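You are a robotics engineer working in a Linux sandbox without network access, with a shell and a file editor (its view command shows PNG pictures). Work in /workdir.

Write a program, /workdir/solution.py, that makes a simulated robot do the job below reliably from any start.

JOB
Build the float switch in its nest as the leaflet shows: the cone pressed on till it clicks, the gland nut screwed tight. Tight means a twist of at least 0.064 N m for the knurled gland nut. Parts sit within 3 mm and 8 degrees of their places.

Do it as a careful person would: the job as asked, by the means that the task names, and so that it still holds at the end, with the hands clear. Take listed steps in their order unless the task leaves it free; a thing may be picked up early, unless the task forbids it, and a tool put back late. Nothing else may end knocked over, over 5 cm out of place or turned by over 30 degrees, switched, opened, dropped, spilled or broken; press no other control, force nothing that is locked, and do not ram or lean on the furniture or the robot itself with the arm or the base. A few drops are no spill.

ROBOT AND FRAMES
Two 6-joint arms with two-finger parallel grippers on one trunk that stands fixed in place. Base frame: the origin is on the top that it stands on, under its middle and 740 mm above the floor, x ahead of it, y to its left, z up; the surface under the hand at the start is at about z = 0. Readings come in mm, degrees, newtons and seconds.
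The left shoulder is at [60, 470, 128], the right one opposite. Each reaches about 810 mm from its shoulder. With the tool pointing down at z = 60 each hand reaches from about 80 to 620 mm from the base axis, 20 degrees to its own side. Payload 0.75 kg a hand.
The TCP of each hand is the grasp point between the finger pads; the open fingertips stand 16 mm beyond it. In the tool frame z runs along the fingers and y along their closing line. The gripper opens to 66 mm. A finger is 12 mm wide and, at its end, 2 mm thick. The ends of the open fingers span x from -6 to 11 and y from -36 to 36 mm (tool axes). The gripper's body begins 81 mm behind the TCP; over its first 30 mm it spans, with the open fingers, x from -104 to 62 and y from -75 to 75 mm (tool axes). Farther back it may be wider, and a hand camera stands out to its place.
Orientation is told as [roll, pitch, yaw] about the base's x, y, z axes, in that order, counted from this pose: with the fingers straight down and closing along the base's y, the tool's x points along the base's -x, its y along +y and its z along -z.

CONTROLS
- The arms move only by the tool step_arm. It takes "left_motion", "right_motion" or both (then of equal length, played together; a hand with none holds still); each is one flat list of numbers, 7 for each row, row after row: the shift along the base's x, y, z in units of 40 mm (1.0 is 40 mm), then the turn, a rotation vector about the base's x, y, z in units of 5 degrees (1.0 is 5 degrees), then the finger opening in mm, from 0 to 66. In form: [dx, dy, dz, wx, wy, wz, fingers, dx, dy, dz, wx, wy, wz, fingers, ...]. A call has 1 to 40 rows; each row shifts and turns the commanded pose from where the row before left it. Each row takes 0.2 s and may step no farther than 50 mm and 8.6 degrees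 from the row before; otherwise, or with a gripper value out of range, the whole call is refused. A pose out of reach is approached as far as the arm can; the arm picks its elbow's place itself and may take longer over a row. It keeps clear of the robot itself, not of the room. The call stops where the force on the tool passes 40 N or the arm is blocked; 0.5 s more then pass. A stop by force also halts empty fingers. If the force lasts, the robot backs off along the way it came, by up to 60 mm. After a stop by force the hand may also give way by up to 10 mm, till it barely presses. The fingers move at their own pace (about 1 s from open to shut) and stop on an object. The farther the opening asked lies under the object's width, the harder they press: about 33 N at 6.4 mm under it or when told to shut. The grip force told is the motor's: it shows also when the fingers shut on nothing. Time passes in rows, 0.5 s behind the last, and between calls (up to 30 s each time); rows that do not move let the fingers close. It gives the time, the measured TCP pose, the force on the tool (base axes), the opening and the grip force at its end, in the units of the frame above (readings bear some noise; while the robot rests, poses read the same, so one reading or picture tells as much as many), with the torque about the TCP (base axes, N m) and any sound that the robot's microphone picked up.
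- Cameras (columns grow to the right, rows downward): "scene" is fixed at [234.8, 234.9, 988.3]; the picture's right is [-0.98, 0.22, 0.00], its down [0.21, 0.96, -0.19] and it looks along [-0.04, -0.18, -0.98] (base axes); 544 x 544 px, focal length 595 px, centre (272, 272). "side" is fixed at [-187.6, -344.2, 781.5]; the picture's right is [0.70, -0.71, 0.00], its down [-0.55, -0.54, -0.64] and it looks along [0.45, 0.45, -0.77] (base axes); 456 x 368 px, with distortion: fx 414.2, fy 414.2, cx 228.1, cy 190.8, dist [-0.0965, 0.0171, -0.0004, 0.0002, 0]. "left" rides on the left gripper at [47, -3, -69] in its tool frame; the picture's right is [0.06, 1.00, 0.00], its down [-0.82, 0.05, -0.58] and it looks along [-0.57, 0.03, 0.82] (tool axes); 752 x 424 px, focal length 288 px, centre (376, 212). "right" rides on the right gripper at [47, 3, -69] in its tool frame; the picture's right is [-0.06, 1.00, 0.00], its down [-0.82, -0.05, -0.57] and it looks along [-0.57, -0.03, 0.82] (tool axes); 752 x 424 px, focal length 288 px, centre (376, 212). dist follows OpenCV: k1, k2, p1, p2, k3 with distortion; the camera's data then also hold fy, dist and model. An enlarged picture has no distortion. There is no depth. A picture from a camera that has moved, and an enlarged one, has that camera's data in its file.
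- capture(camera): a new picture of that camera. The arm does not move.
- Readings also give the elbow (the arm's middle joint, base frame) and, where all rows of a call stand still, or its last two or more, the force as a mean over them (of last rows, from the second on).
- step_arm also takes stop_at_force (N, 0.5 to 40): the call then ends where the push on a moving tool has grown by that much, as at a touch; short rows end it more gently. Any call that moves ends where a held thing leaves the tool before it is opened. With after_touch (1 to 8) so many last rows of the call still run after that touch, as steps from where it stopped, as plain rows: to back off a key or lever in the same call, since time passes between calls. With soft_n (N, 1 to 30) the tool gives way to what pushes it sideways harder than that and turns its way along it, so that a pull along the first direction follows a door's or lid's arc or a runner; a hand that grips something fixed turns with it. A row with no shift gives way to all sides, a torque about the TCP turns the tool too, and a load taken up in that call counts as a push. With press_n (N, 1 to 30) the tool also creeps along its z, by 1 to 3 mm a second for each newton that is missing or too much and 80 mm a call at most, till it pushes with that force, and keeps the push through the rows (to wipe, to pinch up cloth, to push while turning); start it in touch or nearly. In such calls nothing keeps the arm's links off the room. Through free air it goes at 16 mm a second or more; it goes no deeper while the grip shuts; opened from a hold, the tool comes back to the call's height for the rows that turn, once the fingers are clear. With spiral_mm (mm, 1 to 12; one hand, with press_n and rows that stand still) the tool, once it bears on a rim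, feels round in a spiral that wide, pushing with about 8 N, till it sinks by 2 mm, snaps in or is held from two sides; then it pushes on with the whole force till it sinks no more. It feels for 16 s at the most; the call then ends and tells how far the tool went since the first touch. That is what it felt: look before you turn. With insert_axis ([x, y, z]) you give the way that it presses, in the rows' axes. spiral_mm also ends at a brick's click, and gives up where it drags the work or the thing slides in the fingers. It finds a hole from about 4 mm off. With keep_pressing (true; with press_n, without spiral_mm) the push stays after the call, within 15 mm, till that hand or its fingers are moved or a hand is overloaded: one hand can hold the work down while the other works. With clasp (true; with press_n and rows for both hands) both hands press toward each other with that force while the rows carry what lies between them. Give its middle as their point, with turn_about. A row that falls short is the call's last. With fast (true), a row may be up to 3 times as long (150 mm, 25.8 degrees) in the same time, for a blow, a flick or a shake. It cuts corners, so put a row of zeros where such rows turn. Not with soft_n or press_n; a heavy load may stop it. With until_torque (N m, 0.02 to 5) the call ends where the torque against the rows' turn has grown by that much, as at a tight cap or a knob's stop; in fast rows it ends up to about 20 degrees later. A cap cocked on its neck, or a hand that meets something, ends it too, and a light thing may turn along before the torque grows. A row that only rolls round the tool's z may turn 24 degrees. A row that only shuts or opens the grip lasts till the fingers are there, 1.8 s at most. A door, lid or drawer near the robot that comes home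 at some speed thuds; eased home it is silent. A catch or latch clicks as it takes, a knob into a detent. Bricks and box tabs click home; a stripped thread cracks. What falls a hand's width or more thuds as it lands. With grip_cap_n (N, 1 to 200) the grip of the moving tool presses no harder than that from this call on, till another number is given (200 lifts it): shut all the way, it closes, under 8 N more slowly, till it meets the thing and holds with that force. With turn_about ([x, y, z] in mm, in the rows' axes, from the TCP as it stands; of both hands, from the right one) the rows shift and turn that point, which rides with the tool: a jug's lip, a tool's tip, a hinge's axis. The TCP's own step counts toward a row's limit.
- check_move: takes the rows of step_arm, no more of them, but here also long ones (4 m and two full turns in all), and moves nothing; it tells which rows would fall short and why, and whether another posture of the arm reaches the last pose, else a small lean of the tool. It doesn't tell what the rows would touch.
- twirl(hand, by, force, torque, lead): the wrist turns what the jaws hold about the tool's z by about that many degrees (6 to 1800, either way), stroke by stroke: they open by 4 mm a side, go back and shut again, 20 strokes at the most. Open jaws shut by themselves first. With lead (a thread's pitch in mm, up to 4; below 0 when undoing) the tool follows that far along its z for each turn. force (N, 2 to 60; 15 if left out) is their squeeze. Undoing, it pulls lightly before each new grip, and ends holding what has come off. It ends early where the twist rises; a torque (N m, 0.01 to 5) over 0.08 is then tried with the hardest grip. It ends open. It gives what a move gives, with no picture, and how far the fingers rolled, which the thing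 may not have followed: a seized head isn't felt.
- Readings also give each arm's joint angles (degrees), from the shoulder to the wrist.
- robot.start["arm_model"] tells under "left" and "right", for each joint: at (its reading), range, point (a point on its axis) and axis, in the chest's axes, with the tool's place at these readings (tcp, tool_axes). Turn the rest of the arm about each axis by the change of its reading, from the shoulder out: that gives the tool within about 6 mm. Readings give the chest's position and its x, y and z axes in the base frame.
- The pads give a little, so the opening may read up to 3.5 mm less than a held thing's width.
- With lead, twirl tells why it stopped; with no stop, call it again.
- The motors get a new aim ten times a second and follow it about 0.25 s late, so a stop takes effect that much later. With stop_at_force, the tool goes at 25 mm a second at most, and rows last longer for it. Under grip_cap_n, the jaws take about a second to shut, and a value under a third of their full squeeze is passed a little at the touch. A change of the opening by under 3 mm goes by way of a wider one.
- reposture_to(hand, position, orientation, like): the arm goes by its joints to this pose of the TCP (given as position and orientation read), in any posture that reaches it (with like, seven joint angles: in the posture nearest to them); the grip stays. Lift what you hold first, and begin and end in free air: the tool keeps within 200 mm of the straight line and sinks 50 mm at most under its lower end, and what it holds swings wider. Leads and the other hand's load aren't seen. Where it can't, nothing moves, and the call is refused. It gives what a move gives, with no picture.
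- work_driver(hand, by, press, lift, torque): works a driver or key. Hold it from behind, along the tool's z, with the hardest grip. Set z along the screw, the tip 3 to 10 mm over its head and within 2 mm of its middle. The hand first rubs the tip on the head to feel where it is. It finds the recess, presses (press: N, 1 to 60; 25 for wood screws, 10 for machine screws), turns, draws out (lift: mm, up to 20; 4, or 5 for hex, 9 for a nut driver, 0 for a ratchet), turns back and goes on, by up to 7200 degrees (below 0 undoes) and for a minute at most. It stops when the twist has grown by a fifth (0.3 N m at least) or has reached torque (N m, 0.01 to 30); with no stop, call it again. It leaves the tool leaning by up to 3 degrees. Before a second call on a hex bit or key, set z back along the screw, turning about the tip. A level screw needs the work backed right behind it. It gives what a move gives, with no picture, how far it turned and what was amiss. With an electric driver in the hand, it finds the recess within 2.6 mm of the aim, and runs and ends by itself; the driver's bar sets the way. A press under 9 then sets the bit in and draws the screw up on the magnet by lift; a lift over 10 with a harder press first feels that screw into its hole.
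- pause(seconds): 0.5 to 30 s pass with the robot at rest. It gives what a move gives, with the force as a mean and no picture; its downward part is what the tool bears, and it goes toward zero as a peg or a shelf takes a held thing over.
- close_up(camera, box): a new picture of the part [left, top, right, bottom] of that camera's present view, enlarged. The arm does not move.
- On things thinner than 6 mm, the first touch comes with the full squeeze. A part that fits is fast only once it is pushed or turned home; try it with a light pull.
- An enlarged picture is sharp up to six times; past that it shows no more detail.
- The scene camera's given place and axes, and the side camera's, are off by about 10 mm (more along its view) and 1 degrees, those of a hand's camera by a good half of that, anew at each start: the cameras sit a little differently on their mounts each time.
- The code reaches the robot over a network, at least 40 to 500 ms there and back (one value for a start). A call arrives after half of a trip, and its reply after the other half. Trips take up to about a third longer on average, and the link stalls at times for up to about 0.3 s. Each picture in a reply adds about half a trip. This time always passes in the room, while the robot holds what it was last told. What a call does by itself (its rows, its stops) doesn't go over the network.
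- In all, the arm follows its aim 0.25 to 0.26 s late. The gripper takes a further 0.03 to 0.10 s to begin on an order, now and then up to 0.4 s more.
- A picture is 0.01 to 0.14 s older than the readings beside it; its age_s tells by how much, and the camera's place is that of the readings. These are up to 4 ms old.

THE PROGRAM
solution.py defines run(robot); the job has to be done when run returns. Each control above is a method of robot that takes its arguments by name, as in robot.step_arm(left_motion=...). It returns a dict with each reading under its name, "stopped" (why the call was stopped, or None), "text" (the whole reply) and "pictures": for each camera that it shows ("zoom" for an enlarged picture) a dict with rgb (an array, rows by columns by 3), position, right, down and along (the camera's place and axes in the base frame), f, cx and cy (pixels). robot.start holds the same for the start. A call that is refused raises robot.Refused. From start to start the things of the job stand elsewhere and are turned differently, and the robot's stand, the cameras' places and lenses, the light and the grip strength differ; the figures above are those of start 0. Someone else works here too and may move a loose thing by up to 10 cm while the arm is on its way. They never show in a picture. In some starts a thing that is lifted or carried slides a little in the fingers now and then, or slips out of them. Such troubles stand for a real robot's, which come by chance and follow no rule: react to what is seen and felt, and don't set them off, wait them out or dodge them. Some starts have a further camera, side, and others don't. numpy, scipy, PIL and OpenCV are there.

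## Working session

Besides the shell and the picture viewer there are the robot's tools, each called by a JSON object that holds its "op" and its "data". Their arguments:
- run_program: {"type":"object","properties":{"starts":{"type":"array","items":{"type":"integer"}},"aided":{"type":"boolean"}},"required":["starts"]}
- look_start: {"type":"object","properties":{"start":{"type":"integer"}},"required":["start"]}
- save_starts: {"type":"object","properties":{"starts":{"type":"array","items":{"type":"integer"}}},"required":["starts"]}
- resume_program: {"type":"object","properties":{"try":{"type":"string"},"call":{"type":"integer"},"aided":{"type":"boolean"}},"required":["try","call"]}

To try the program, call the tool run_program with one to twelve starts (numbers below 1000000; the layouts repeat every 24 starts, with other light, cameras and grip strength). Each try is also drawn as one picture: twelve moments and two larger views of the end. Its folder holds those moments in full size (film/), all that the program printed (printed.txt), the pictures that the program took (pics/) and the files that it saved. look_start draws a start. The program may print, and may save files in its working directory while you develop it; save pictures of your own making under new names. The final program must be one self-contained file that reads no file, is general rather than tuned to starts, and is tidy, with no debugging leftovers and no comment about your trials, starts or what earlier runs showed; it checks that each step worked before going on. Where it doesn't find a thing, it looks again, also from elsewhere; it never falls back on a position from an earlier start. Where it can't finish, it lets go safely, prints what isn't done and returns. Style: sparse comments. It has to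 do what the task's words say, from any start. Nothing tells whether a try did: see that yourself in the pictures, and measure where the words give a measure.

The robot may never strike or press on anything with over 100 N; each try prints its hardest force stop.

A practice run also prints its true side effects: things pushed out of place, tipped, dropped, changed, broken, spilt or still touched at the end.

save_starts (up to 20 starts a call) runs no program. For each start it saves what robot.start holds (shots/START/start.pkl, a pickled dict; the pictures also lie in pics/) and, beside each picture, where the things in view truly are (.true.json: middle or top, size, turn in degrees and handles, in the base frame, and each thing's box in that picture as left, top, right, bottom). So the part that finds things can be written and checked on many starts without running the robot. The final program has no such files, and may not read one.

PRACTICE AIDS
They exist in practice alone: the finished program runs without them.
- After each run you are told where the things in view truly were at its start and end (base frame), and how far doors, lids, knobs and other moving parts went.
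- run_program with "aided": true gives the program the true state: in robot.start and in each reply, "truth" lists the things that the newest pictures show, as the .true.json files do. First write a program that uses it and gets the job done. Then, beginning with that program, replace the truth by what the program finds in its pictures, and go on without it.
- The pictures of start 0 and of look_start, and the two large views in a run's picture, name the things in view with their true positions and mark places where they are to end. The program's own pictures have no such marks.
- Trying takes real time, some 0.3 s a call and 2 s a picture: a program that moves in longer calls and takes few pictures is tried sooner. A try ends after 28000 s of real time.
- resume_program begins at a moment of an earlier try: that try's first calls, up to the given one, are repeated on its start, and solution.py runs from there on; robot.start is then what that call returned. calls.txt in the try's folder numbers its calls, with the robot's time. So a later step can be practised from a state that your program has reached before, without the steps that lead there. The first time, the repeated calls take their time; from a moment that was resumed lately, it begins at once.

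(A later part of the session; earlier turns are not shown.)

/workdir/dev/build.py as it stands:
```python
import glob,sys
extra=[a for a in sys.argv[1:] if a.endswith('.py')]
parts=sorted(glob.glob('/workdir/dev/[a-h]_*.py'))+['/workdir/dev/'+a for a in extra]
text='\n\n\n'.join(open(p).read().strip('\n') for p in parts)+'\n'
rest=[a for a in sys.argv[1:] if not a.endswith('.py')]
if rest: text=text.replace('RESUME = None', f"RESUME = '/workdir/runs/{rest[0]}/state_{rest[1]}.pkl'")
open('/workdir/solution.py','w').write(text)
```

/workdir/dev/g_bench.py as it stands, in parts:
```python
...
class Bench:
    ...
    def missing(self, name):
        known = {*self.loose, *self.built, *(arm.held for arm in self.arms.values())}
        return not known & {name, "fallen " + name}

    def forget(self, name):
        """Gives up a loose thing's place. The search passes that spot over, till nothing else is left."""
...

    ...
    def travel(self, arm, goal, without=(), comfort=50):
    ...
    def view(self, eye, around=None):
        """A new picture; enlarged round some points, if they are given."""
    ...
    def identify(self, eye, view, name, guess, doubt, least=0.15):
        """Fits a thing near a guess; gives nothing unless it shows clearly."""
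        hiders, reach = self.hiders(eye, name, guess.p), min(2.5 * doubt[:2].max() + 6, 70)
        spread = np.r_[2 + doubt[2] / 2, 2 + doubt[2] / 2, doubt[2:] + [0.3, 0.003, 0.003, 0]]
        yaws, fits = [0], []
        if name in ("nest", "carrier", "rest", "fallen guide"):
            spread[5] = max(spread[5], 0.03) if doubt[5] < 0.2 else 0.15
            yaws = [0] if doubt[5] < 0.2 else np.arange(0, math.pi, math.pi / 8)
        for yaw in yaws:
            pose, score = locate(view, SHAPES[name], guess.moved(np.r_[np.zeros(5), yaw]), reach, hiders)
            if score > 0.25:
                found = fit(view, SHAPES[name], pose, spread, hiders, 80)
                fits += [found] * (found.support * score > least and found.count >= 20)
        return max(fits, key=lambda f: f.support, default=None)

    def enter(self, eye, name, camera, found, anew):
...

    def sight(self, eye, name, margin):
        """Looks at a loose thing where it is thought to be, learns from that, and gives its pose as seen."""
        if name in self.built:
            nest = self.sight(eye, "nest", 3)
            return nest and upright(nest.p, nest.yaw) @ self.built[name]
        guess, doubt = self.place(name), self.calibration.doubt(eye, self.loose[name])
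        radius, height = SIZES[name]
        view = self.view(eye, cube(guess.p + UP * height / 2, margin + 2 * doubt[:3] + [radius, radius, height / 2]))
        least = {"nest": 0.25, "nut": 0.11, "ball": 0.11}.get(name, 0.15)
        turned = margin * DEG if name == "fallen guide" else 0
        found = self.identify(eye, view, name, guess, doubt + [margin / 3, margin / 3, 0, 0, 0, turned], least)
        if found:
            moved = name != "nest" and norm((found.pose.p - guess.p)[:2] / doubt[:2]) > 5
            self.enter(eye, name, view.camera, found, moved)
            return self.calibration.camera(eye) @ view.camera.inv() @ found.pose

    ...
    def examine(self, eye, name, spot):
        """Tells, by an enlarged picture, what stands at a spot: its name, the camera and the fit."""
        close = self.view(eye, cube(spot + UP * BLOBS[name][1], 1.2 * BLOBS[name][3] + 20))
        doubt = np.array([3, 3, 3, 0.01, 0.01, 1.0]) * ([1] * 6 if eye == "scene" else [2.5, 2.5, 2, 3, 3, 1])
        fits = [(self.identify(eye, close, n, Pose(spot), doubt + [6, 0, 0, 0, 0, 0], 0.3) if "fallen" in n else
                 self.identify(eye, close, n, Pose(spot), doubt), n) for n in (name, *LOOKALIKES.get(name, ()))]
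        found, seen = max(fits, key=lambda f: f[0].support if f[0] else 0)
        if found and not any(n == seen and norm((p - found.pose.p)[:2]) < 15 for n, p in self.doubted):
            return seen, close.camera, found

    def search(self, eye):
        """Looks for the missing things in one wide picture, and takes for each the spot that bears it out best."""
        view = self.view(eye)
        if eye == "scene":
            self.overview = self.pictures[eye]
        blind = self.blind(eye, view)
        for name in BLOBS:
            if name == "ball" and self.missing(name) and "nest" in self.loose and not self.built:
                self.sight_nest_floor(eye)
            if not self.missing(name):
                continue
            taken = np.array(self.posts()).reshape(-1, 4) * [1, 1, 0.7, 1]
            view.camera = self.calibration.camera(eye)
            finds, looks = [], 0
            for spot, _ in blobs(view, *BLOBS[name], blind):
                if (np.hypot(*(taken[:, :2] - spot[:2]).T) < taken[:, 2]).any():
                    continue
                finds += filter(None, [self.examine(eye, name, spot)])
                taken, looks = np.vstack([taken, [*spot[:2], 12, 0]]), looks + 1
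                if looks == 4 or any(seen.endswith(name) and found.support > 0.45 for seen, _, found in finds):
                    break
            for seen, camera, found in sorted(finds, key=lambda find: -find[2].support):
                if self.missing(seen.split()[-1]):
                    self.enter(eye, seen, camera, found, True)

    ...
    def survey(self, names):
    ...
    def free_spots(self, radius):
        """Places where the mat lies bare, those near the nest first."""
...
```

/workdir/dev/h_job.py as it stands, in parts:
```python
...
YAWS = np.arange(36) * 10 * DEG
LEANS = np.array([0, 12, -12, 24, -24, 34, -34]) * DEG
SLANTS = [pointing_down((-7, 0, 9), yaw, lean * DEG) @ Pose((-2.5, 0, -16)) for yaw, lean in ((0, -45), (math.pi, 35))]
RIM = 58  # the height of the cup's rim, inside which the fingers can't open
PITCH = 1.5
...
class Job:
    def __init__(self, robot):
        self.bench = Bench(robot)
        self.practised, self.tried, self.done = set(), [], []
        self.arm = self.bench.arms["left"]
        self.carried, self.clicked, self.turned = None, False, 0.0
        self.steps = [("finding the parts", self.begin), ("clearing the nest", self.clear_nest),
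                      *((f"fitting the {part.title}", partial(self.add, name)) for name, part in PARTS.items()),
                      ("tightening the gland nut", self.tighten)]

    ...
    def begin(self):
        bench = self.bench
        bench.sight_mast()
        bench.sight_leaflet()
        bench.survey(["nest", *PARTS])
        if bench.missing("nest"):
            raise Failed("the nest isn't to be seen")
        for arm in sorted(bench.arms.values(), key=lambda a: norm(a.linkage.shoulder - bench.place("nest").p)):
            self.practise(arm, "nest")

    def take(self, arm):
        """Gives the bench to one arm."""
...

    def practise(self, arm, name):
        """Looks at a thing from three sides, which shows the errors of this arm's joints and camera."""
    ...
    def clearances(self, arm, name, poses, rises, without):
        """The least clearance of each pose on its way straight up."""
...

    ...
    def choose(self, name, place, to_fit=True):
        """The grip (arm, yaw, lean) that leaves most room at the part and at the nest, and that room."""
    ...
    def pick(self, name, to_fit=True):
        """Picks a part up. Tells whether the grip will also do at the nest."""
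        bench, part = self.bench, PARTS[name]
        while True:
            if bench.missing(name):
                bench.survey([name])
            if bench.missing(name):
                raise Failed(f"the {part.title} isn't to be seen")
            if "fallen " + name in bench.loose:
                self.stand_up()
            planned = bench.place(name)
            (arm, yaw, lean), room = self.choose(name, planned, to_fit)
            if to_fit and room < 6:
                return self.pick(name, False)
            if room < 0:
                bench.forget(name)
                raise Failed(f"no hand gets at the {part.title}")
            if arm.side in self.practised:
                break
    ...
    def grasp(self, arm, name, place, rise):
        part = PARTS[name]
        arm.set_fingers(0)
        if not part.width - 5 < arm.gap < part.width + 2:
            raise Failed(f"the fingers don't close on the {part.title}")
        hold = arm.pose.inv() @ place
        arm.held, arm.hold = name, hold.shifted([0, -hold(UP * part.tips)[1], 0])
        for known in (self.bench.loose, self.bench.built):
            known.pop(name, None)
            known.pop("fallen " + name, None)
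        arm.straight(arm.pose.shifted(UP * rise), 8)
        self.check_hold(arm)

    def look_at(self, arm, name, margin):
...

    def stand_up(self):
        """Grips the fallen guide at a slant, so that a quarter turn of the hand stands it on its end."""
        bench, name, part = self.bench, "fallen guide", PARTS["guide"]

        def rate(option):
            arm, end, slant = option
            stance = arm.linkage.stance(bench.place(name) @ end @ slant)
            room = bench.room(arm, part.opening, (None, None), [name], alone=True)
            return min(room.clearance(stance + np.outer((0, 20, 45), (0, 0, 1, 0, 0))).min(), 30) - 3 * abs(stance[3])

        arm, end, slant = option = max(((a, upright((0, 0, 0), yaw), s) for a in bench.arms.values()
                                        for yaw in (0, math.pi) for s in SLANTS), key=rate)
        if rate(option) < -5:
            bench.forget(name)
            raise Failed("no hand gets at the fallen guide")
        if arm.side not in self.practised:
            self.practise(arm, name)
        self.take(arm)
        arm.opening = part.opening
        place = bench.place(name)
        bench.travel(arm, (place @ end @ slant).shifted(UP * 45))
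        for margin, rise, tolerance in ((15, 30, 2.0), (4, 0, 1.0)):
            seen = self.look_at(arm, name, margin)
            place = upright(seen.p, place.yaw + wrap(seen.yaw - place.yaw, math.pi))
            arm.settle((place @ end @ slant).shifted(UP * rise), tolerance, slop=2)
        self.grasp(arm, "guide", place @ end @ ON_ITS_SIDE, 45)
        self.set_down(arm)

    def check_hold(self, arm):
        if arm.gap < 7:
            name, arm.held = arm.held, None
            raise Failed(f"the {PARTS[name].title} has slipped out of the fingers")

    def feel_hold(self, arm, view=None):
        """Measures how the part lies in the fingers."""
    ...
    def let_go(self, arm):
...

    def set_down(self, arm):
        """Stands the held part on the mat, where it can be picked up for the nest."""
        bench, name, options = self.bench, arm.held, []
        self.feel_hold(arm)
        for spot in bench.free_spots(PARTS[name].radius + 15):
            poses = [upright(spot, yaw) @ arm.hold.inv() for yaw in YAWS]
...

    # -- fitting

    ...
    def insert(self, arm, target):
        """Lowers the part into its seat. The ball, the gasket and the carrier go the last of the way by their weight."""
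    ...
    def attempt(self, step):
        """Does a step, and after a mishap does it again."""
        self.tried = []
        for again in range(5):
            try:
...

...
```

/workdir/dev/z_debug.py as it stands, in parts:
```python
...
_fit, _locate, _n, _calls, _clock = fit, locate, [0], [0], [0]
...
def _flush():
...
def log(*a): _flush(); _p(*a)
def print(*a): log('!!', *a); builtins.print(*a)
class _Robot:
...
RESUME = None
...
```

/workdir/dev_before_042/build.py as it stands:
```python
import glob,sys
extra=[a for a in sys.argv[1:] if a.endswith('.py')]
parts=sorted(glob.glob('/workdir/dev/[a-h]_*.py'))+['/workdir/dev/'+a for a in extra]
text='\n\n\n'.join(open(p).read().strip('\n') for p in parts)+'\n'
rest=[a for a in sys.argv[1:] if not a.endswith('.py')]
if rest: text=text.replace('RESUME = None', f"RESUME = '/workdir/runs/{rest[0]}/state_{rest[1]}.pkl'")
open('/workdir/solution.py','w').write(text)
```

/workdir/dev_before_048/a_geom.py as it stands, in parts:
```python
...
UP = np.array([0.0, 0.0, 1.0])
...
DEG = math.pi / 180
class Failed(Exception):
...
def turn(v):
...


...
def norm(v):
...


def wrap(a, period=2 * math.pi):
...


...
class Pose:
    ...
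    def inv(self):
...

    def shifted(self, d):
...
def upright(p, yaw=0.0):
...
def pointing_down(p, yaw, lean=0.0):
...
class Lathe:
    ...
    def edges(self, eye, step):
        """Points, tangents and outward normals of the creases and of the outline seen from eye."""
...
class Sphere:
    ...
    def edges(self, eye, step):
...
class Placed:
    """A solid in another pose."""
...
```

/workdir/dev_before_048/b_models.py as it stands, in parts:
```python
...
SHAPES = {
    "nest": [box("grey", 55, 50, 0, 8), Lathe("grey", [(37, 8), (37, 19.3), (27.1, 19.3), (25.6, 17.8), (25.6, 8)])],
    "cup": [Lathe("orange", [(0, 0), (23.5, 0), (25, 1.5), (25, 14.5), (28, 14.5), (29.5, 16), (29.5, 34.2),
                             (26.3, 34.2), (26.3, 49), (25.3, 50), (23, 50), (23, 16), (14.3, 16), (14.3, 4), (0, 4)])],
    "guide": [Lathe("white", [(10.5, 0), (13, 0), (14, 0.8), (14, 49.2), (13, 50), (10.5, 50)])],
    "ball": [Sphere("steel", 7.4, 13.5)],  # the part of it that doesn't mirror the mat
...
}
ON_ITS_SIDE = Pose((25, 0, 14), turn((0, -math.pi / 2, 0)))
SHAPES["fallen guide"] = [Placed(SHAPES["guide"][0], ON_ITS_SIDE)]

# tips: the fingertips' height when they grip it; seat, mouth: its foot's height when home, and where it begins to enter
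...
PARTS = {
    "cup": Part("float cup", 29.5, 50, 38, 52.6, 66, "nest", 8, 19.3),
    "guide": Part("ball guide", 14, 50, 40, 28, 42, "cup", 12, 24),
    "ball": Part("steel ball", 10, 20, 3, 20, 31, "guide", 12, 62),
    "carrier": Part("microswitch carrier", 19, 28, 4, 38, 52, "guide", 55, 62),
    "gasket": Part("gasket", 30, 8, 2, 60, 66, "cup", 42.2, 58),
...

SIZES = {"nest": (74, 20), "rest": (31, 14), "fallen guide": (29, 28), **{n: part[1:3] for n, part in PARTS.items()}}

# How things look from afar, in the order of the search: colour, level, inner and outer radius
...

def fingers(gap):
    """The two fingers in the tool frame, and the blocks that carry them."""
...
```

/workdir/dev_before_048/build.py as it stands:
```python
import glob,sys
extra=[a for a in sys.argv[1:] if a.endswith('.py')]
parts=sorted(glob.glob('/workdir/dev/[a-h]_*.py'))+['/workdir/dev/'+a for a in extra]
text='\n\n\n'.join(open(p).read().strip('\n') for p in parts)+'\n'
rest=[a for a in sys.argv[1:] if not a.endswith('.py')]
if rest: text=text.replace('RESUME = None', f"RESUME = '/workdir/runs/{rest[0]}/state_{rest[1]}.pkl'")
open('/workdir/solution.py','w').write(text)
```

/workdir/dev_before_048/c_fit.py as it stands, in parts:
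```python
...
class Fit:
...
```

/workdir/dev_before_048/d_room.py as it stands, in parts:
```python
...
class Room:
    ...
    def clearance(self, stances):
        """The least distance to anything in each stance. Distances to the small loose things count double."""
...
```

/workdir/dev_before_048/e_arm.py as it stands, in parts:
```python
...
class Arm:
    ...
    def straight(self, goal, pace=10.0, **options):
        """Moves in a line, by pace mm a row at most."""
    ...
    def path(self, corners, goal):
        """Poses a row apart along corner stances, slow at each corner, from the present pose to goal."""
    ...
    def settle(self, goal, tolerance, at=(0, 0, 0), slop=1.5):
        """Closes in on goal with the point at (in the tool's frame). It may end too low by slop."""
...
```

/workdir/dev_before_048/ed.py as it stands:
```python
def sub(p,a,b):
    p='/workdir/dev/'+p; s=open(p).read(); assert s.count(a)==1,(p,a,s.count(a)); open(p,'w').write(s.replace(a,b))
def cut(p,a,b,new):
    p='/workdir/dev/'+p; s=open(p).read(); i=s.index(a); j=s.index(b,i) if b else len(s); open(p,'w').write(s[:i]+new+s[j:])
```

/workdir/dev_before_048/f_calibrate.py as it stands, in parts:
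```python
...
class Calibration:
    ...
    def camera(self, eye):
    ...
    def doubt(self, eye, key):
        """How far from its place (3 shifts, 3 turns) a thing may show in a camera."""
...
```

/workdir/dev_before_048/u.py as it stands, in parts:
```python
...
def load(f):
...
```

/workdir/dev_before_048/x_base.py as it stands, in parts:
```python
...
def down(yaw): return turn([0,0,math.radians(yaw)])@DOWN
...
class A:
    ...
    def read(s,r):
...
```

```bash
cd /workdir; rm -rf dev_before_052; cp -r dev dev_before_052; python3 - <<'E'
exec(open('/workdir/dev/ed.py').read())
sub('b_models.py','''ON_ITS_SIDE = Pose((25, 0, 14), turn((0, -math.pi / 2, 0)))
SHAPES["fallen guide"] = [Placed(SHAPES["guide"][0], ON_ITS_SIDE)]
''','')
cut('b_models.py','''
SIZES = {''','def fingers(gap)','''ORDER = tuple(PARTS)

# How things look from afar, in the order of the search: colour, level, inner and outer radius
BLOBS = {"nest": ("grey", 8, 0, 52), "cup": ("orange", 28, 0, 29), "cone": ("orange", 25, 0, 29),
         "carrier": ("blue", 8, 0, 19), "guide": ("white", 35, 0, 13), "rest": ("tan", 10, 0, 20),
         "nut": ("dark", 10, 0, 11), "gasket": ("dark", 4, 26.5, 30.5), "ball": ("steel", 12, 0, 7)}
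LOOKALIKES = {"cup": ["cone"], "cone": ["cup"]}

# How a part may lie: its tilt, the tilt to let it go at, the level on its axis to grip, in how many headings it's alike
Fall = namedtuple("Fall", "tilt release level ways")
FALLS = {"fallen guide": Fall(90, 0, 25, 2), "fallen cup": Fall(90, 0, 25, 1), "toppled cone": Fall(124, 34, 14, 1),
         "fallen carrier": Fall(90, 20, 5, 1), "toppled carrier": Fall(133, 43, 5, 1),
         "upturned carrier": Fall(180, 90, 5, 12)}


def kind(name):
    return name.split()[-1]


def tilted(name, tilt):
    """The pose in which a fallen part touches the mat at a tilt, with the place to grip it over the origin."""
    s, c = math.sin(tilt * DEG), math.cos(tilt * DEG)
    outline = [*SHAPES[kind(name)][0].a, (0, PARTS[kind(name)].height - 2)]
    return Pose((FALLS[name].level * s, 0, max(r * s - z * c for r, z in outline)), turn((0, -tilt * DEG, 0)))


def add_fall(name):
    part, solid, pose = PARTS[kind(name)], SHAPES[kind(name)][0], tilted(name, FALLS[name].tilt)
    points = pose(solid.edges(UP * 1000, 2.0)[:, :3])
    SHAPES[name] = [Placed(solid, pose)]
    PARTS[name] = part._replace(radius=np.hypot(*points[:, :2].T).max(), height=points[:, 2].max(),
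                                tips=pose(UP * FALLS[name].level)[2], width=2 * part.radius,
                                opening=min(2 * part.radius + 14, 66))


for fall in FALLS:
    add_fall(fall)
SIZES = {"nest": (74, 20), "rest": (31, 14), **{name: part[1:3] for name, part in PARTS.items()}}


''')
sub('g_bench.py','''        known = {*self.loose, *self.built, *(arm.held for arm in self.arms.values())}
        return not known & {name, "fallen " + name}
''','''        return kind(name) not in map(kind, {*self.loose, *self.built, *(a.held for a in self.arms.values() if a.held)})
''')
sub('g_bench.py','''        if name in ("nest", "carrier", "rest", "fallen guide"):
            spread[5] = max(spread[5], 0.03) if doubt[5] < 0.2 else 0.15
            yaws = [0] if doubt[5] < 0.2 else np.arange(0, math.pi, math.pi / 8)
''','''        if name in ("nest", "carrier", "rest", *FALLS):
            spread[5] = max(spread[5], 0.03) if doubt[5] < 0.2 else 0.15
            count = 1 if doubt[5] < 0.2 else 16 // (FALLS[name].ways if name in FALLS else 2)
            yaws = (np.arange(count) - count // 2) * math.pi / 8
''')
sub('g_bench.py','''        turned = margin * DEG if name == "fallen guide" else 0
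''','''        turned = margin * DEG if name in FALLS else 0
''')
sub('g_bench.py','''            self.enter(eye, name, view.camera, found, moved)
''','''            moved |= name in FALLS and abs(wrap(found.pose.yaw - guess.yaw)) > 0.3
            self.enter(eye, name, view.camera, found, moved)
''')
cut('g_bench.py','        fits = [(self.identify(eye, close, n, Pose(spot), doubt + [6','        found, seen = max(fits','''        fits = [(self.identify(eye, close, n, Pose(spot), doubt), n) for n in (name, *LOOKALIKES.get(name, ()))]
        if not any(found and found.support > 0.62 for found, _ in fits):
            fits += [(self.identify(eye, close, n, Pose(spot), doubt + [6, 0, 0, 0, 0, 0], 0.3), n)
                     for n in FALLS if kind(n) == name]
''')
sub('g_bench.py','any(seen.endswith(name) and','any(kind(seen) == name and')
sub('g_bench.py','if self.missing(seen.split()[-1]):','if self.missing(seen):')

sub('h_job.py','''SLANTS = [pointing_down((-7, 0, 9), yaw, lean * DEG) @ Pose((-2.5, 0, -16)) for yaw, lean in ((0, -45), (math.pi, 35))]
''','''SLANTS = ((0, -50 * DEG), (math.pi, 38 * DEG), (0, 0), (math.pi, 0))  # yaw and lean of the grips on a fallen part
''')
sub('h_job.py','''*((f"fitting the {part.title}", partial(self.add, name)) for name, part in PARTS.items()),''','''*((f"fitting the {PARTS[name].title}", partial(self.add, name)) for name in ORDER),''')
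sub('h_job.py','bench.survey(["nest", *PARTS])','bench.survey(["nest", *ORDER])')
sub('h_job.py','''            if "fallen " + name in bench.loose:
                self.stand_up()
''','''            for fall in FALLS:
                if fall in bench.loose and kind(fall) == name:
                    self.stand_up(fall)
                    raise Failed(f"the {part.title} had fallen over")
''')
sub('h_job.py','''            known.pop(name, None)
            known.pop("fallen " + name, None)
''','''            known.pop(name, None)
''')
cut('h_job.py','    def stand_up(self):','    def check_hold','''    def stand_up(self, name):
        """Grips a fallen part at a slant, so that a turn of the hand rights it. Where that's cramped, it only moves it."""
        bench, part, ways = self.bench, PARTS[name], FALLS[name].ways
        place = bench.place(name)

        def rate(option):
            arm, grip, slanted = option
            stance = arm.linkage.stance(place @ grip)
            room = bench.room(arm, part.opening, (None, None), [name], alone=True)
            clear = room.clearance(stance + np.outer((0, 20, 50), (0, 0, 1, 0, 0))).min()
            return min(clear, 30) - 2 * abs(stance[3]) + 35 * (slanted and clear > 4) if clear > -2 else -np.inf

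        grips = [(pointing_down(UP * part.tips, yaw + 2 * math.pi * k / ways, lean) @ Pose((-2.5, 0, -10)), lean != 0)
                 for yaw, lean in SLANTS for k in range(ways)]
        arm, grip, _ = option = max(((arm, *grip) for arm in bench.arms.values() for grip in grips), key=rate)
        if np.isinf(rate(option)):
            bench.forget(name)
            raise Failed(f"no hand gets at the {name}")
        if arm.side not in self.practised:
            self.practise(arm, name)
        self.take(arm)
        arm.opening, over = part.opening, part.height - part.tips
        bench.travel(arm, (place @ grip).shifted(UP * (over + 30)))
        for margin, rises in ((15, [over + 12]), (4, [over + 6, 0])):
            seen = self.look_at(arm, name, margin)
            if norm((seen.p - place.p)[:2]) > 20 or abs(wrap(seen.yaw - place.yaw)) > 0.5:
                raise Failed(f"the {name} lies otherwise than it seemed")
            place = upright(seen.p, seen.yaw)
            for rise in rises:
                arm.settle((place @ grip).shifted(UP * rise), 1.2, slop=3 if rise else 2)
        self.grasp(arm, name, place, 45)
        self.set_down(arm)

''')
cut('h_job.py','    def set_down(self, arm):','    # -- fitting','''    def righting(self, arm):
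        """How a fallen part in the hand is turned as it is set down."""
        if arm.held in FALLS:
            fall, lean = FALLS[arm.held], arm.hold.inv().R[:, 2]
            right = tilted(arm.held, fall.release) @ tilted(arm.held, fall.tilt).inv()
            if abs(lean[2]) < 0.95:
                return right @ upright((0, 0, 0), -math.atan2(lean[1], lean[0]) * (fall.ways > 1))
        return Pose()

    def set_down(self, arm):
        """Stands the held part on the mat, where it can be picked up for the nest."""
        bench, name, options = self.bench, arm.held, []
        self.feel_hold(arm)
        right = self.righting(arm)
        for spot in bench.free_spots(PARTS[name].radius + 15):
            poses = [upright(spot, yaw) @ right @ arm.hold.inv() for yaw in YAWS]
            clear = np.minimum(self.clearances(arm, name, poses, (0, 25, 50), []), 40)
            if clear.max() > 5:
                rolls = np.array([arm.linkage.stance(pose)[3] for pose in poses])
                place = upright(spot, YAWS[np.argmax(clear - abs(rolls - arm.stance[3]))])
                options.append((min(clear.max(), self.choose(kind(name), place)[1]), place @ right))
                if options[-1][0] > 25 - len(options) / 3:
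                    break
        if not options:
            raise Failed(f"there is no room to set the {PARTS[name].title} down")
        place = max(options, key=lambda option: option[0])[1]
        bench.travel(arm, place.shifted(UP * 25) @ arm.hold.inv())
        self.feel_hold(arm)
        arm.settle(place.shifted(UP * 5) @ arm.hold.inv(), 3.0, slop=4)
        arm.straight(place.shifted(-UP * 1.5) @ arm.hold.inv(), 2)
        self.check_hold(arm)
        felt = Fit(upright((arm.pose @ arm.hold).p * [1, 1, 0], place.yaw), information=np.diag([0.3, 0.3, 0, 0, 0, 300]))
        if name not in FALLS:
            bench.enter(arm.side, name, bench.calibration.camera(arm.side), felt, True)
        self.let_go(arm)
        if name not in FALLS:
            self.look_at(arm, name, 12)

''')
sub('h_job.py','for again in range(5):','for again in range(7):')
E
python3 - <<'E'
import sys; sys.path.insert(0,'/workdir/dev')
exec(open('/workdir/dev/lib.py').read())
for n in FALLS: print(n,PARTS[n][1:6])
E
for s in 403 405 407 409 411; do ls runs/051_start$s/state_*; done
```

```text
fallen guide (np.float64(28.178005607210743), np.float64(28.000000000000004), np.float64(14.000000000000002), 28, 42)
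fallen cup (np.float64(35.590381032104595), np.float64(59.0), np.float64(29.5), 59.0, 66)
toppled cone (np.float64(41.861187393468136), np.float64(64.41485566114035), np.float64(31.71502783589864), 60, 66)
fallen carrier (np.float64(19.692236454238902), np.float64(38.0), np.float64(19.0), 38, 52)
toppled carrier (np.float64(19.693237348138325), np.float64(34.747823934165964), np.float64(17.442111803089233), 38, 52)
upturned carrier (np.float64(19.000000000000004), np.float64(26.000000000000004), np.float64(21.0), 38, 52)
runs/051_start403/state_111.pkl
runs/051_start405/state_100.pkl
runs/051_start407/state_102.pkl
runs/051_start409/state_106.pkl
runs/051_start411/state_95.pkl
```

```bash
cd /workdir; python3 - <<'E'
exec(open('/workdir/dev/ed.py').read())
cut('h_job.py','    def righting(self, arm):','    def set_down(self, arm):','''    def righting(self, arm):
        """How a fallen part that is held at a slant is turned as it is set down."""
        x, y, z = arm.hold.inv().R[:, 2]
        if arm.held not in FALLS or z < -0.95:
            return Pose()
        fall, heading = FALLS[arm.held], math.atan2(y, x)
        alike = upright((0, 0, 0), wrap(heading, 2 * math.pi / fall.ways) - heading)
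        return tilted(arm.held, fall.release) @ tilted(arm.held, fall.tilt).inv() @ alike

''')
E
cat > dev/n13.py <<'E'
# practice only: from a state with dropped parts, get each of them upright and into the hand
def run(robot):
    job, _calls[0], _n[0] = pickle.load(open(RESUME, 'rb')); r = _Robot(robot); job.bench.robot = r
    for arm in job.bench.arms.values(): arm.robot = r
    try:
        for name in NAMES:
            def step(): job.pick(name, False); job.set_down(job.arm)
            try: job.attempt(step)
            except Failed as e: print('gave up', name, e)
    except Exception: log(traceback.format_exc()); builtins.print(traceback.format_exc()[-600:])
    finally: _flush()
NAMES = ('cone', 'carrier')
E
python3 dev/build.py z_debug.py n13.py 051_start405 100
```

```text
(no output)
```

{"op": "resume_program", "data": {"try": "051_start405", "call": 100}}

```text
start 405: the program ran to its end; ended at 413 s after 117 calls; force stops 0; side effects: none; picture: runs/052_start405/film.png
truly, at the start (base frame, mm): float cup middle [91.0, -166.0, 25.0], turned 92.0 degrees; ball guide middle [-34.0, -211.0, 25.0], turned 118.0 degrees; steel ball middle [22.0, -219.0, 10.0], turned -19.0 degrees; microswitch carrier middle [233.0, -183.0, 13.0], turned 164.0 degrees; float gasket middle [215.0, 35.0, 4.0], turned -77.0 degrees; float cone middle [20.0, 190.0, 30.0], turned -136.0 degrees; knurled gland nut middle [155.0, 125.0, 11.0], turned 105.0 degrees; ball rest middle [150.0, -270.0, 6.0], turned 90.0 degrees
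truly, at the end (base frame, mm): float cup middle [342.0, -152.0, 25.0], turned 124.0 degrees; ball guide middle [-34.0, -211.0, 25.0], turned 118.0 degrees; steel ball middle [22.0, -219.0, 10.0], turned -19.0 degrees; microswitch carrier middle [172.0, -126.0, 13.0], turned -60.0 degrees; float gasket middle [215.0, 35.0, 4.0], turned -77.0 degrees; float cone middle [-3.0, -123.0, 30.0], turned -42.0 degrees; knurled gland nut middle [203.0, 129.0, 11.0], turned -126.0 degrees; ball rest middle [150.0, -270.0, 6.0], turned 90.0 degrees; leaflet middle [-196.0, -69.0, 133.0], turned 95.0 degrees
Mishap: the cone had fallen over. Trying again.
Mishap: the microswitch carrier had fallen over. Trying again.
Mishap: the microswitch carrier had fallen over. Trying again.
```

```bash
cd /workdir; cut -c1-170 runs/052_start405/log.txt | grep -v "^settle\|^choose\|^back_off\|^travel" | head -90
```

```text
   [34] cup sup 0.75 n 693 loc 0.95 at [ 345.63 -148.4    -1.19] tilt [ 0.05 -0.24] yaw -0
   [34] cone sup 0.52 n 328 loc 0.95 at [ 342.79 -152.68   -6.08] tilt [1.06 1.42] yaw 2
   [35] cone sup 0.14 n 290 loc 0.70 at [-99.05 245.8    0.16] tilt [-0.21  0.38] yaw 1
   [35] cup sup 0.11 n 603 loc 0.68 at [-92.39 244.1    1.4 ] tilt [ 0.42 -0.08] yaw 2
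   [35] toppled cone sup 0.83 n 342 loc 0.77 at [-94.64 245.67  -0.53] tilt [ 0.4  -0.28] yaw 148
   [36] carrier sup 0.50 n 205 loc 0.62 at [251.5  -86.82   5.51] tilt [-0.05 -0.11] yaw -50
   [36] fallen carrier sup 0.21 n 128 loc 0.62 at [246.83 -92.19   0.13] tilt [-0.12 -0.12] yaw -134
   [36] toppled carrier sup 0.46 n 212 loc 0.93 at [252.55 -86.18  -0.52] tilt [-0.28 -0.12] yaw 31
   [36] upturned carrier sup 0.83 n 213 loc 0.97 at [253.78 -85.3   -0.79] tilt [-0.08 -0.06] yaw -0
   [37] nut sup 0.33 n 92 loc 0.70 at [202.67 131.9   -0.3 ] tilt [-0.01  0.19] yaw -0
   [38] nut sup 0.11 n 95 loc 0.43 at [ 104.28 -378.62   -0.7 ] tilt [-0.03  0.08] yaw -0
   [39] nut sup 0.08 n 95 loc 0.33 at [ 142.   -414.99   -0.42] tilt [-0.08 -0.05] yaw 0
   [40] nut sup 0.17 n 67 loc 0.62 at [ 18.86 381.9   -0.06] tilt [0.1  0.17] yaw -0
survey((cone)) -> None {'nest': [101.0, -29.0, 0.0], 'guide': [-30.0, -211.0, 0.0], 'rest': [156.0, -268.0, 0.0], 'gasket': [215.0, 38.0, 0.0], 'ball': [25.0, -219.0, 0.0
   [41] toppled cone sup 0.78 n 63 loc 0.55 at [-94.1  248.1   -0.89] tilt [ 0.31 -0.24] yaw 149
   [42] toppled cone sup 0.71 n 212 loc 0.92 at [-90.76 245.37   0.9 ] tilt [-0.77  0.58] yaw 148
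set_fingers(0) -> None gap 58.4 sq 30.9 F [-0.3  6.4  5.1] z 41.6 #117(+1) t234
grasp(left, toppled cone, [-90.77 245.66   0.64], 45) -> None  #118(+2) t236
   [43] toppled cone sup 0.56 n 263 loc 0.00 at [26.78 -0.55 31.9 ] tilt [-43.97   1.09] yaw 179
   [44] toppled cone sup 0.68 n 262 loc 0.00 at [27.03 -0.53 31.69] tilt [-44.14   1.09] yaw 179
set_fingers(64.50) -> None gap 64.4 sq 0.0 F [-3.5 12.8  1. ] z 32.4 #126(+1) t255
set_down(left) -> None  #127(+9) t258
stand_up(toppled cone) -> None  #127(+19) t258
pick(cone, False) FAILED the cone had fallen over #127 t258
!! Mishap: the cone had fallen over. Trying again.
set_fingers(66) -> None gap 64.4 sq 0.1 F [ 1.3 -5.7 -5. ] z 85.8 #128(+1) t259
   [45] cone sup 0.82 n 312 loc 0.96 at [ 108.31 -167.09    2.5 ] tilt [0.31 0.08] yaw 0
   [45] cup sup 0.25 n 636 loc 0.91 at [ 114.77 -163.18    4.63] tilt [0.69 0.39] yaw 3
survey((cone)) -> None {'nest': [102.0, -29.0, 0.0], 'guide': [-30.0, -211.0, 0.0], 'rest': [156.0, -268.0, 0.0], 'gasket': [216.0, 38.0, 0.0], 'ball': [25.0, -219.0, 0.0
   [46] cone sup 0.83 n 228 loc 0.97 at [ 108.79 -167.41    0.57] tilt [-0.1  -0.01] yaw 0
   [47] cone sup 0.81 n 281 loc 0.96 at [ 108.78 -167.21    0.57] tilt [-0.06 -0.01] yaw 0
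set_fingers(0) -> None gap 13.7 sq 31.2 F [-0.5 -5.7  1.1] z 66.4 #143(+1) t286
grasp(right, cone, [ 108.73 -167.28    0.49], 25) -> None  #144(+2) t288
pick(cone, False) -> False gap 13.7 offsets [ 1.11  0.08  0.29 -0.25 -3.01  0.71] #144(+15) t288
   [48] cone sup 0.81 n 170 loc 0.00 at [ 2.03 -0.25 65.89] tilt [-0.06 -0.01] yaw 170
   [49] cone sup 0.80 n 170 loc 0.00 at [ 2.04 -0.26 65.86] tilt [-0.12 -0.04] yaw 170
set_fingers(19.90) -> None gap 19.7 sq 0.0 F [ 1.  -1.   0.4] z 67.0 #151(+1) t299
   [50] cone sup 0.79 n 230 loc 0.94 at [   0.36 -123.5     1.32] tilt [ 0.09 -0.08] yaw -10
set_down(right) -> None  #153(+9) t301
   [51] upturned carrier sup 0.78 n 223 loc 0.96 at [253.51 -84.66  -1.72] tilt [ 0.08 -0.28] yaw -0
   [52] upturned carrier sup 0.73 n 360 loc 0.97 at [253.88 -85.    -1.15] tilt [-0.2  -0.31] yaw 0
set_fingers(0) -> None gap 36.5 sq 31.3 F [0.6 1.4 3.9] z 23.7 #162(+1) t316
grasp(right, upturned carrier, [253.92 -85.26  -0.84], 45) -> None  #163(+2) t318
   [53] upturned carrier sup 0.69 n 199 loc 0.00 at [-11.1   -0.19  23.02] tilt [36.41 -0.2 ] yaw -90
   [54] upturned carrier sup 0.67 n 199 loc 0.00 at [-10.99  -0.24  23.47] tilt [35.82  0.05] yaw -90
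set_fingers(42.50) -> None gap 42.5 sq 0.0 F [-0.5  0.3  3.9] z 24.4 #169(+1) t330
set_down(right) -> None  #170(+7) t332
stand_up(upturned carrier) -> None  #170(+17) t332
pick(carrier, False) FAILED the microswitch carrier had fallen over #170 t332
!! Mishap: the microswitch carrier had fallen over. Trying again.
set_fingers(50.50) -> None gap 50.5 sq 0.1 F [-1.   0.  -6.2] z 46.6 #171(+1) t333
   [55] carrier sup 0.10 n 188 loc 0.28 at [ 169.63 -132.43    0.34] tilt [-0.04 -0.01] yaw 21
   [55] fallen carrier sup 0.67 n 115 loc 0.89 at [ 173.08 -119.72    0.81] tilt [ 0.01 -0.08] yaw -85
   [55] toppled carrier sup 0.26 n 205 loc 0.56 at [ 172.38 -119.48    0.49] tilt [ 0.04 -0.13] yaw -69
   [55] upturned carrier sup 0.10 n 210 loc 0.46 at [ 174.16 -124.76    0.58] tilt [ 0.03 -0.2 ] yaw -0
survey((carrier)) -> None {'nest': [103.0, -29.0, 0.0], 'guide': [-30.0, -212.0, 0.0], 'rest': [156.0, -268.0, 0.0], 'gasket': [216.0, 37.0, 0.0], 'ball': [26.0, -219.0, 
   [56] fallen carrier sup 0.33 n 124 loc 0.69 at [ 173.07 -119.05    0.28] tilt [-0.    0.06] yaw -84
   [57] fallen carrier sup 0.38 n 193 loc 0.72 at [ 172.82 -119.63    0.69] tilt [-0.11  0.45] yaw -80
set_fingers(0) -> None gap 36.5 sq 30.6 F [-0.1  6.3  5.8] z 24.9 #184(+1) t358
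grasp(right, fallen carrier, [ 172.81 -119.59    0.6 ], 45) -> None  #185(+2) t360
   [58] fallen carrier sup 0.46 n 95 loc 0.00 at [-9.01  0.66 19.61] tilt [34.16  0.04] yaw 0
   [59] fallen carrier sup 0.42 n 97 loc 0.00 at [-10.91  -0.04  21.35] tilt [35.14 -0.48] yaw -0
set_fingers(42.50) -> None gap 42.9 sq 1.7 F [ 0.9 -4.4 16. ] z 19.2 #192(+1) t372
set_down(right) -> None  #193(+8) t374
stand_up(fallen carrier) -> None  #193(+18) t374
pick(carrier, False) FAILED the microswitch carrier had fallen over #193 t374
!! Mishap: the microswitch carrier had fallen over. Trying again.
set_fingers(50.50) -> None gap 50.5 sq 0.1 F [0.8 2.  0.8] z 52.9 #194(+1) t376
   [60] carrier sup 0.70 n 192 loc 0.74 at [ 103.7  -154.4     1.54] tilt [-0.04 -0.13] yaw -50
survey((carrier)) -> None {'nest': [103.0, -29.0, 0.0], 'guide': [-30.0, -211.0, 0.0], 'rest': [156.0, -268.0, 0.0], 'gasket': [216.0, 37.0, 0.0], 'ball': [26.0, -219.0, 
   [61] carrier sup 0.73 n 184 loc 0.86 at [ 104.6  -154.87    0.94] tilt [-0.03  0.09] yaw -49
   [62] carrier sup 0.67 n 302 loc 0.84 at [ 104.58 -154.8     0.83] tilt [ 0.2  -0.11] yaw -49
set_fingers(0) -> None gap 36.8 sq 31.0 F [-0.3 -7.3  0.7] z 20.4 #207(+1) t399
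grasp(right, carrier, [ 104.56 -154.8     0.77], 25) -> None  #208(+2) t401
pick(carrier, False) -> False gap 36.8 offsets [ 1.04  0.19  0.33 -0.26 -2.95  0.63] #208(+13) t401
   [63] carrier sup 0.64 n 164 loc 0.00 at [ 1.24 -0.33 19.49] tilt [-1.75  0.64] yaw 159
   [64] carrier sup 0.62 n 165 loc 0.00 at [ 1.18 -0.41 19.58] tilt [-2.1   0.67] yaw 159
set_fingers(42.50) -> None gap 42.8 sq 0.0 F [-0.4  0.5  0.8] z 20.3 #215(+1) t410
   [65] carrier sup 0.72 n 236 loc 0.83 at [ 175.87 -124.77    0.59] tilt [0.2  0.02] yaw -60
set_down(right) -> None  #217(+9) t413
```

```bash
cd /workdir; python3 dev/build.py z_debug.py n13.py 051_start407 102
```

```text
(no output)
```

{"op": "resume_program", "data": {"try": "051_start407", "call": 102}}

```text
start 407: the program ran to its end; ended at 754 s after 380 calls; force stops 0; side effects: none; picture: runs/053_start407/film.png
truly, at the start (base frame, mm): float cup middle [110.0, -56.0, 25.0], turned 130.0 degrees; ball guide middle [161.0, 285.0, 25.0], turned -83.0 degrees; steel ball middle [192.0, -115.0, 10.0], turned -170.0 degrees; microswitch carrier middle [281.0, 21.0, 13.0], turned 50.0 degrees; float gasket middle [118.0, 161.0, 4.0], turned 167.0 degrees; float cone middle [264.0, 357.0, 30.0], turned 177.0 degrees; knurled gland nut middle [218.0, 149.0, 11.0], turned 64.0 degrees; ball rest middle [200.0, -170.0, 6.0], turned 90.0 degrees
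truly, at the end (base frame, mm): float cup middle [325.0, -96.0, 25.0], turned -157.0 degrees; ball guide middle [161.0, 285.0, 25.0], turned -83.0 degrees; steel ball middle [192.0, -115.0, 10.0], turned -170.0 degrees; microswitch carrier middle [204.0, 178.0, 13.0], turned 131.0 degrees; float gasket middle [118.0, 161.0, 4.0], turned 167.0 degrees; float cone middle [-45.0, 55.0, 22.0], turned -149.0 degrees; knurled gland nut middle [286.0, 122.0, 11.0], turned -168.0 degrees; ball rest middle [200.0, -170.0, 6.0], turned 90.0 degrees; leaflet middle [-164.0, 54.0, 133.0], turned 91.0 degrees
Mishap: no hand gets at the toppled cone. Trying again.
Mishap: no hand gets at the toppled cone. Trying again.
Mishap: no hand gets at the toppled cone. Trying again.
Mishap: no hand gets at the toppled cone. Trying again.
Mishap: no hand gets at the toppled cone. Trying again.
Mishap: no hand gets at the toppled cone. Trying again.
Mishap: no hand gets at the toppled cone. Trying again.
gave up cone no hand gets at the toppled cone
Mishap: the microswitch carrier had fallen over. Trying again.
```

```bash
cd /workdir; python3 dev/build.py z_debug.py n13.py 051_start403 111
```

```text
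(no output)
```

{"op": "resume_program", "data": {"try": "051_start403", "call": 111}}

```text
start 403: the program ran to its end; ended at 566 s after 215 calls; force stops 0; side effects: none; picture: runs/054_start403/film.png
truly, at the start (base frame, mm): float cup middle [153.0, 262.0, 25.0], turned 130.0 degrees; ball guide middle [377.0, 226.0, 25.0], turned 151.0 degrees; steel ball middle [259.0, 285.0, 10.0], turned 78.0 degrees; microswitch carrier middle [195.0, 408.0, 13.0], turned -179.0 degrees; float gasket middle [74.0, 185.0, 4.0], turned 58.0 degrees; float cone middle [-24.0, 121.0, 30.0], turned -90.0 degrees; knurled gland nut middle [53.0, 84.0, 11.0], turned -19.0 degrees; ball rest middle [332.0, 403.0, 6.0], turned -135.0 degrees
truly, at the end (base frame, mm): float cup middle [70.0, 277.0, 25.0], turned 111.0 degrees; ball guide middle [377.0, 226.0, 25.0], turned 151.0 degrees; steel ball middle [259.0, 285.0, 10.0], turned 78.0 degrees; microswitch carrier middle [194.0, 328.0, 13.0], turned -99.0 degrees; float gasket middle [74.0, 185.0, 4.0], turned 58.0 degrees; float cone middle [214.0, 377.0, 23.0], turned -97.0 degrees; knurled gland nut middle [321.0, 205.0, 11.0], turned 111.0 degrees; ball rest middle [332.0, 403.0, 6.0], turned -135.0 degrees; leaflet middle [256.0, -19.0, 133.0], turned -146.0 degrees
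Mishap: the cone had fallen over. Trying again.
Mishap: the cone had fallen over. Trying again.
Mishap: the cone had fallen over. Trying again.
Mishap: the cone had fallen over. Trying again.
Mishap: the cone had fallen over. Trying again.
Mishap: the cone had fallen over. Trying again.
Mishap: the cone had fallen over. Trying again.
gave up cone the cone had fallen over
```

```bash
cd /workdir; cut -c1-170 runs/054_start403/log.txt | grep -v "^settle\|^choose\|^back_off\|^survey\|^pick\|^!!\|^stand_up\|\] cup\|\] cone\|^set_down" | head -64
```

```text
   [43] toppled cone sup 0.00 n 0 loc 0.21 at [-201.42   86.41    0.  ] tilt [0. 0.] yaw -180
travel(right, [ 264.79 -326.61  280.  ]) -> None miss [-0.28  2.31  0.55  0.04 -0.26 -0.26] stance [ 34.53 248.91 279.45   0.74   0.23] #114(+1) t193
travel(left, [264.79 326.61 280.  ]) -> None miss [ 0.16  0.67 -0.98 -0.06 -0.32 -0.53] stance [-35.15 250.26 280.98   0.68   0.3 ] #115(+1) t196
   [44] toppled cone sup 0.00 n 0 loc 0.21 at [-201.04   85.16    0.  ] tilt [0. 0.] yaw -180
travel(right, [ 264.79 -613.39  280.  ]) -> None miss [-4.39  1.97  0.3  -0.16 -0.31  0.24] stance [-34.8  254.73 279.7   -0.45   0.35] #118(+1) t200
travel(left, [264.79 613.39 280.  ]) -> None miss [ 1.95  0.33  0.46 -0.08 -0.07  0.48] stance [ 35.2  248.21 279.54  -0.68   0.01] #119(+1) t203
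   [45] toppled cone sup 0.00 n 0 loc 0.21 at [-191.11   93.2     0.  ] tilt [0. 0.] yaw -180
travel(right, [ 185.   -253.49  340.  ]) -> None miss [ 1.1   3.08  0.33  0.22  0.57 -0.23] stance [ 59.86 246.78 339.67 -89.63  -0.6 ] #122(+1) t208
travel(left, [185.   253.49 280.  ]) -> None miss [ 0.53  0.45 -1.08  0.24  0.2  -0.32] stance [-60.16 250.13 281.08   0.47  -0.3 ] #123(+1) t212
   [46] toppled cone sup 0.00 n 0 loc 0.21 at [-201.04   85.16    0.  ] tilt [0. 0.] yaw -180
travel(right, [ 310. -470.  280.]) -> None miss [-0.66 -1.53 -0.33 -0.56 -0.14  0.53] stance [  0.35 250.67 280.33  -0.88   0.14] #126(+1) t215
travel(left, [359.08 330.54 230.  ]) -> None miss [-0.11  0.42  3.02 -0.19 -0.36  0.31] stance [-25.06 330.28 226.98  -0.25   0.41] #127(+1) t218
travel(left, [203.39 265.21 230.  ]) -> None miss [-0.18 -0.11  0.1   0.21  0.23 -0.29] stance [-54.95 250.01 229.9    0.25  -0.3 ] #129(+1) t221
travel(left, [300.9  125.96 230.  ]) -> None miss [-0.42  2.08  4.17 -0.2  -0.26  0.15] stance [-55.12 421.95 225.83  -0.03   0.31] #131(+1) t225
travel(left, [ 94.86  71.52 230.  ]) -> None miss [-1.78 -0.42  0.21  0.08  0.11  0.17] stance [-84.74 399.74 229.79  -0.43  -0.09] #133(+1) t230
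travel(left, [ 81.79 220.95 230.  ]) -> None miss [ 0.3  -0.71 -4.14  0.6   0.11 -0.3 ] stance [-85.05 249.26 234.14   0.36  -0.6 ] #135(+1) t232
   [47] toppled cone sup 0.69 n 217 loc 0.83 at [-179.81  100.38   -1.83] tilt [ 0.28 -0.23] yaw -124
travel(left, [-180.99   98.14  104.41]) -> None miss [-1.97 -0.05  7.64 -0.45  0.26  0.33] stance [-122.74  442.01   96.77   -1.35    0.51] #138(+1) t238
   [48] toppled cone sup 0.79 n 285 loc 0.67 at [-178.57  101.42   -0.83] tilt [0.44 0.56] yaw -123
   [49] toppled cone sup 0.79 n 331 loc 0.96 at [-178.23  101.49   -0.73] tilt [0.35 0.52] yaw -123
set_fingers(0) -> None gap 58.6 sq 26.2 F [ 4.   6.9 -0.1] z 40.5 #145(+1) t246
grasp(left, toppled cone, [-178.17  101.77   -0.62], 45) -> None  #146(+2) t248
   [50] toppled cone sup 0.76 n 160 loc 0.00 at [ 3.05  0.07 40.91] tilt [ 0.47 -0.16] yaw -180
travel(left, [-26.09 196.92  66.1 ]) -> None miss [ 1.45  1.33 -3.05  0.25 -0.15  0.2 ] stance [-107.69  288.04   69.14   -2.42   -0.2 ] #148(+1) t252
   [51] toppled cone sup 0.77 n 160 loc 0.00 at [ 3.05  0.06 40.9 ] tilt [ 0.42 -0.18] yaw -180
set_fingers(64.50) -> None gap 64.6 sq 0.0 F [-0.4  0.5 -1.5] z 40.7 #153(+1) t259
set_fingers(66) -> None gap 64.6 sq 0.1 F [ 0.2  2.3 -0.6] z 90.9 #155(+1) t263
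travel(left, [310. 470. 280.]) -> None miss [-0.55 -2.34 -1.83 -0.3   0.44 -0.1 ] stance [  0.53 250.57 281.83  -0.43  -0.44] #157(+1) t272
   [52] toppled cone sup 0.69 n 396 loc 0.85 at [-28.09 204.72  -3.68] tilt [-0.01  0.24] yaw -113
travel(left, [-28.85 201.93 104.41]) -> None miss [ 1.9  -3.05  0.55 -0.1  -0.17 -0.27] stance [-108.9   280.13  103.86   -4.13    0.03] #160(+1) t279
   [53] toppled cone sup 0.78 n 290 loc 0.68 at [-27.94 202.9   -0.8 ] tilt [0.11 0.23] yaw -114
   [54] toppled cone sup 0.78 n 323 loc 0.97 at [-28.05 203.5   -0.27] tilt [0.03 0.08] yaw -114
set_fingers(0) -> None gap 58.8 sq 26.4 F [1.2 2.4 2.1] z 41.0 #169(+1) t289
grasp(left, toppled cone, [-28.04 203.52  -0.25], 45) -> None  #170(+2) t291
   [55] toppled cone sup 0.78 n 160 loc 0.00 at [ 2.17 -0.05 41.5 ] tilt [-0.05 -0.1 ] yaw -180
travel(left, [226.74 348.69  66.47]) -> None miss [-0.19 -0.08 -2.86  0.18  0.28  0.43] stance [-35.99 206.3   69.33  -4.01  -0.35] #172(+1) t296
   [56] toppled cone sup 0.76 n 160 loc 0.00 at [ 2.16 -0.01 41.43] tilt [-0.02 -0.09] yaw -180
set_fingers(64.50) -> None gap 64.8 sq 0.1 F [ 0.9 -0.4  1. ] z 41.2 #177(+1) t303
set_fingers(66) -> None gap 64.8 sq 0.0 F [ 2.2 -1.1  1.2] z 92.2 #179(+1) t308
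travel(left, [310. 470. 280.]) -> None miss [-1.94  0.74  2.4  -0.01  0.1   0.17] stance [ -0.17 251.94 277.6   -0.    -0.1 ] #181(+1) t313
   [57] toppled cone sup 0.69 n 377 loc 0.83 at [224.69 351.35  -2.11] tilt [-0.16 -0.  ] yaw -40
travel(left, [226.59 349.33 104.41]) -> None miss [ 0.89 -1.53 -3.82 -0.03 -0.04 -0.51] stance [-35.72 204.09 108.23  -3.87   0.05] #184(+1) t317
   [58] toppled cone sup 0.76 n 287 loc 0.67 at [224.93 349.5   -0.14] tilt [0.04 0.05] yaw -40
   [59] toppled cone sup 0.77 n 319 loc 0.95 at [224.8  349.76  -0.19] tilt [ 0.07 -0.06] yaw -40
set_fingers(0) -> None gap 58.8 sq 26.9 F [-0.1  0.9  9.3] z 39.7 #190(+1) t324
grasp(left, toppled cone, [224.84 349.73  -0.17], 45) -> None  #191(+2) t326
   [60] toppled cone sup 0.77 n 165 loc 0.00 at [ 1.02 -0.03 40.17] tilt [-0.1  -0.02] yaw 180
travel(left, [-25.29 199.1   65.16]) -> None miss [1.89 1.84 1.51 0.44 0.02 0.21] stance [-107.73  286.34   63.65   -2.6    -0.49] #193(+1) t331
   [61] toppled cone sup 0.76 n 165 loc 0.00 at [ 1.02 -0.05 40.18] tilt [-0.05 -0.01] yaw 180
set_fingers(64.50) -> None gap 64.8 sq 0.0 F [-0.7 -4.7  0.8] z 39.5 #197(+1) t337
set_fingers(66) -> None gap 64.8 sq 0.0 F [ 0.5  2.3 -0.9] z 89.7 #199(+1) t341
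travel(left, [310. 470. 280.]) -> None miss [-1.29 -1.96 -3.27 -0.22  0.11 -0.14] stance [  0.45 251.3  283.27  -0.3   -0.11] #201(+1) t350
   [62] toppled cone sup 0.69 n 394 loc 0.96 at [-25.49 201.57  -2.44] tilt [0.07 0.29] yaw -110
travel(left, [-26.16 198.9  104.41]) -> None miss [-0.49 -4.54  0.37 -0.07 -0.16 -0.26] stance [-107.82  279.98  104.04   -1.59    0.01] #204(+1) t358
   [63] toppled cone sup 0.79 n 289 loc 0.67 at [-25.35 200.8   -0.77] tilt [0.04 0.02] yaw -110
   [64] toppled cone sup 0.76 n 333 loc 0.97 at [-25.42 200.49  -0.42] tilt [0.06 0.18] yaw -110
set_fingers(0) -> None gap 58.8 sq 27.1 F [1.6 4.6 1.7] z 39.6 #212(+1) t367
grasp(left, toppled cone, [-25.42 200.55  -0.39], 45) -> None  #213(+2) t370
   [65] toppled cone sup 0.76 n 160 loc 0.00 at [ 2.1  -0.02 40.08] tilt [ 0.65 -0.15] yaw -180
travel(left, [227.04 348.46  65.05]) -> None miss [-0.55 -0.52 -3.01  0.42  0.54  0.7 ] stance [-35.83 206.72  68.06  -4.55  -0.03] #215(+1) t375
   [66] toppled cone sup 0.78 n 160 loc 0.00 at [ 2.11  0.01 40.12] tilt [ 0.53 -0.12] yaw -180
set_fingers(64.50) -> None gap 64.8 sq 0.0 F [0.8 0.3 5.4] z 38.2 #219(+1) t380
set_fingers(66) -> None gap 64.8 sq 0.1 F [ 2.9 -2.1  1. ] z 89.7 #221(+1) t384
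travel(left, [310. 470. 280.]) -> None miss [-2.21 -0.28 -0.2  -0.02  0.2   0.05] stance [  0.06 252.21 280.2   -0.11  -0.2 ] #223(+1) t390
```

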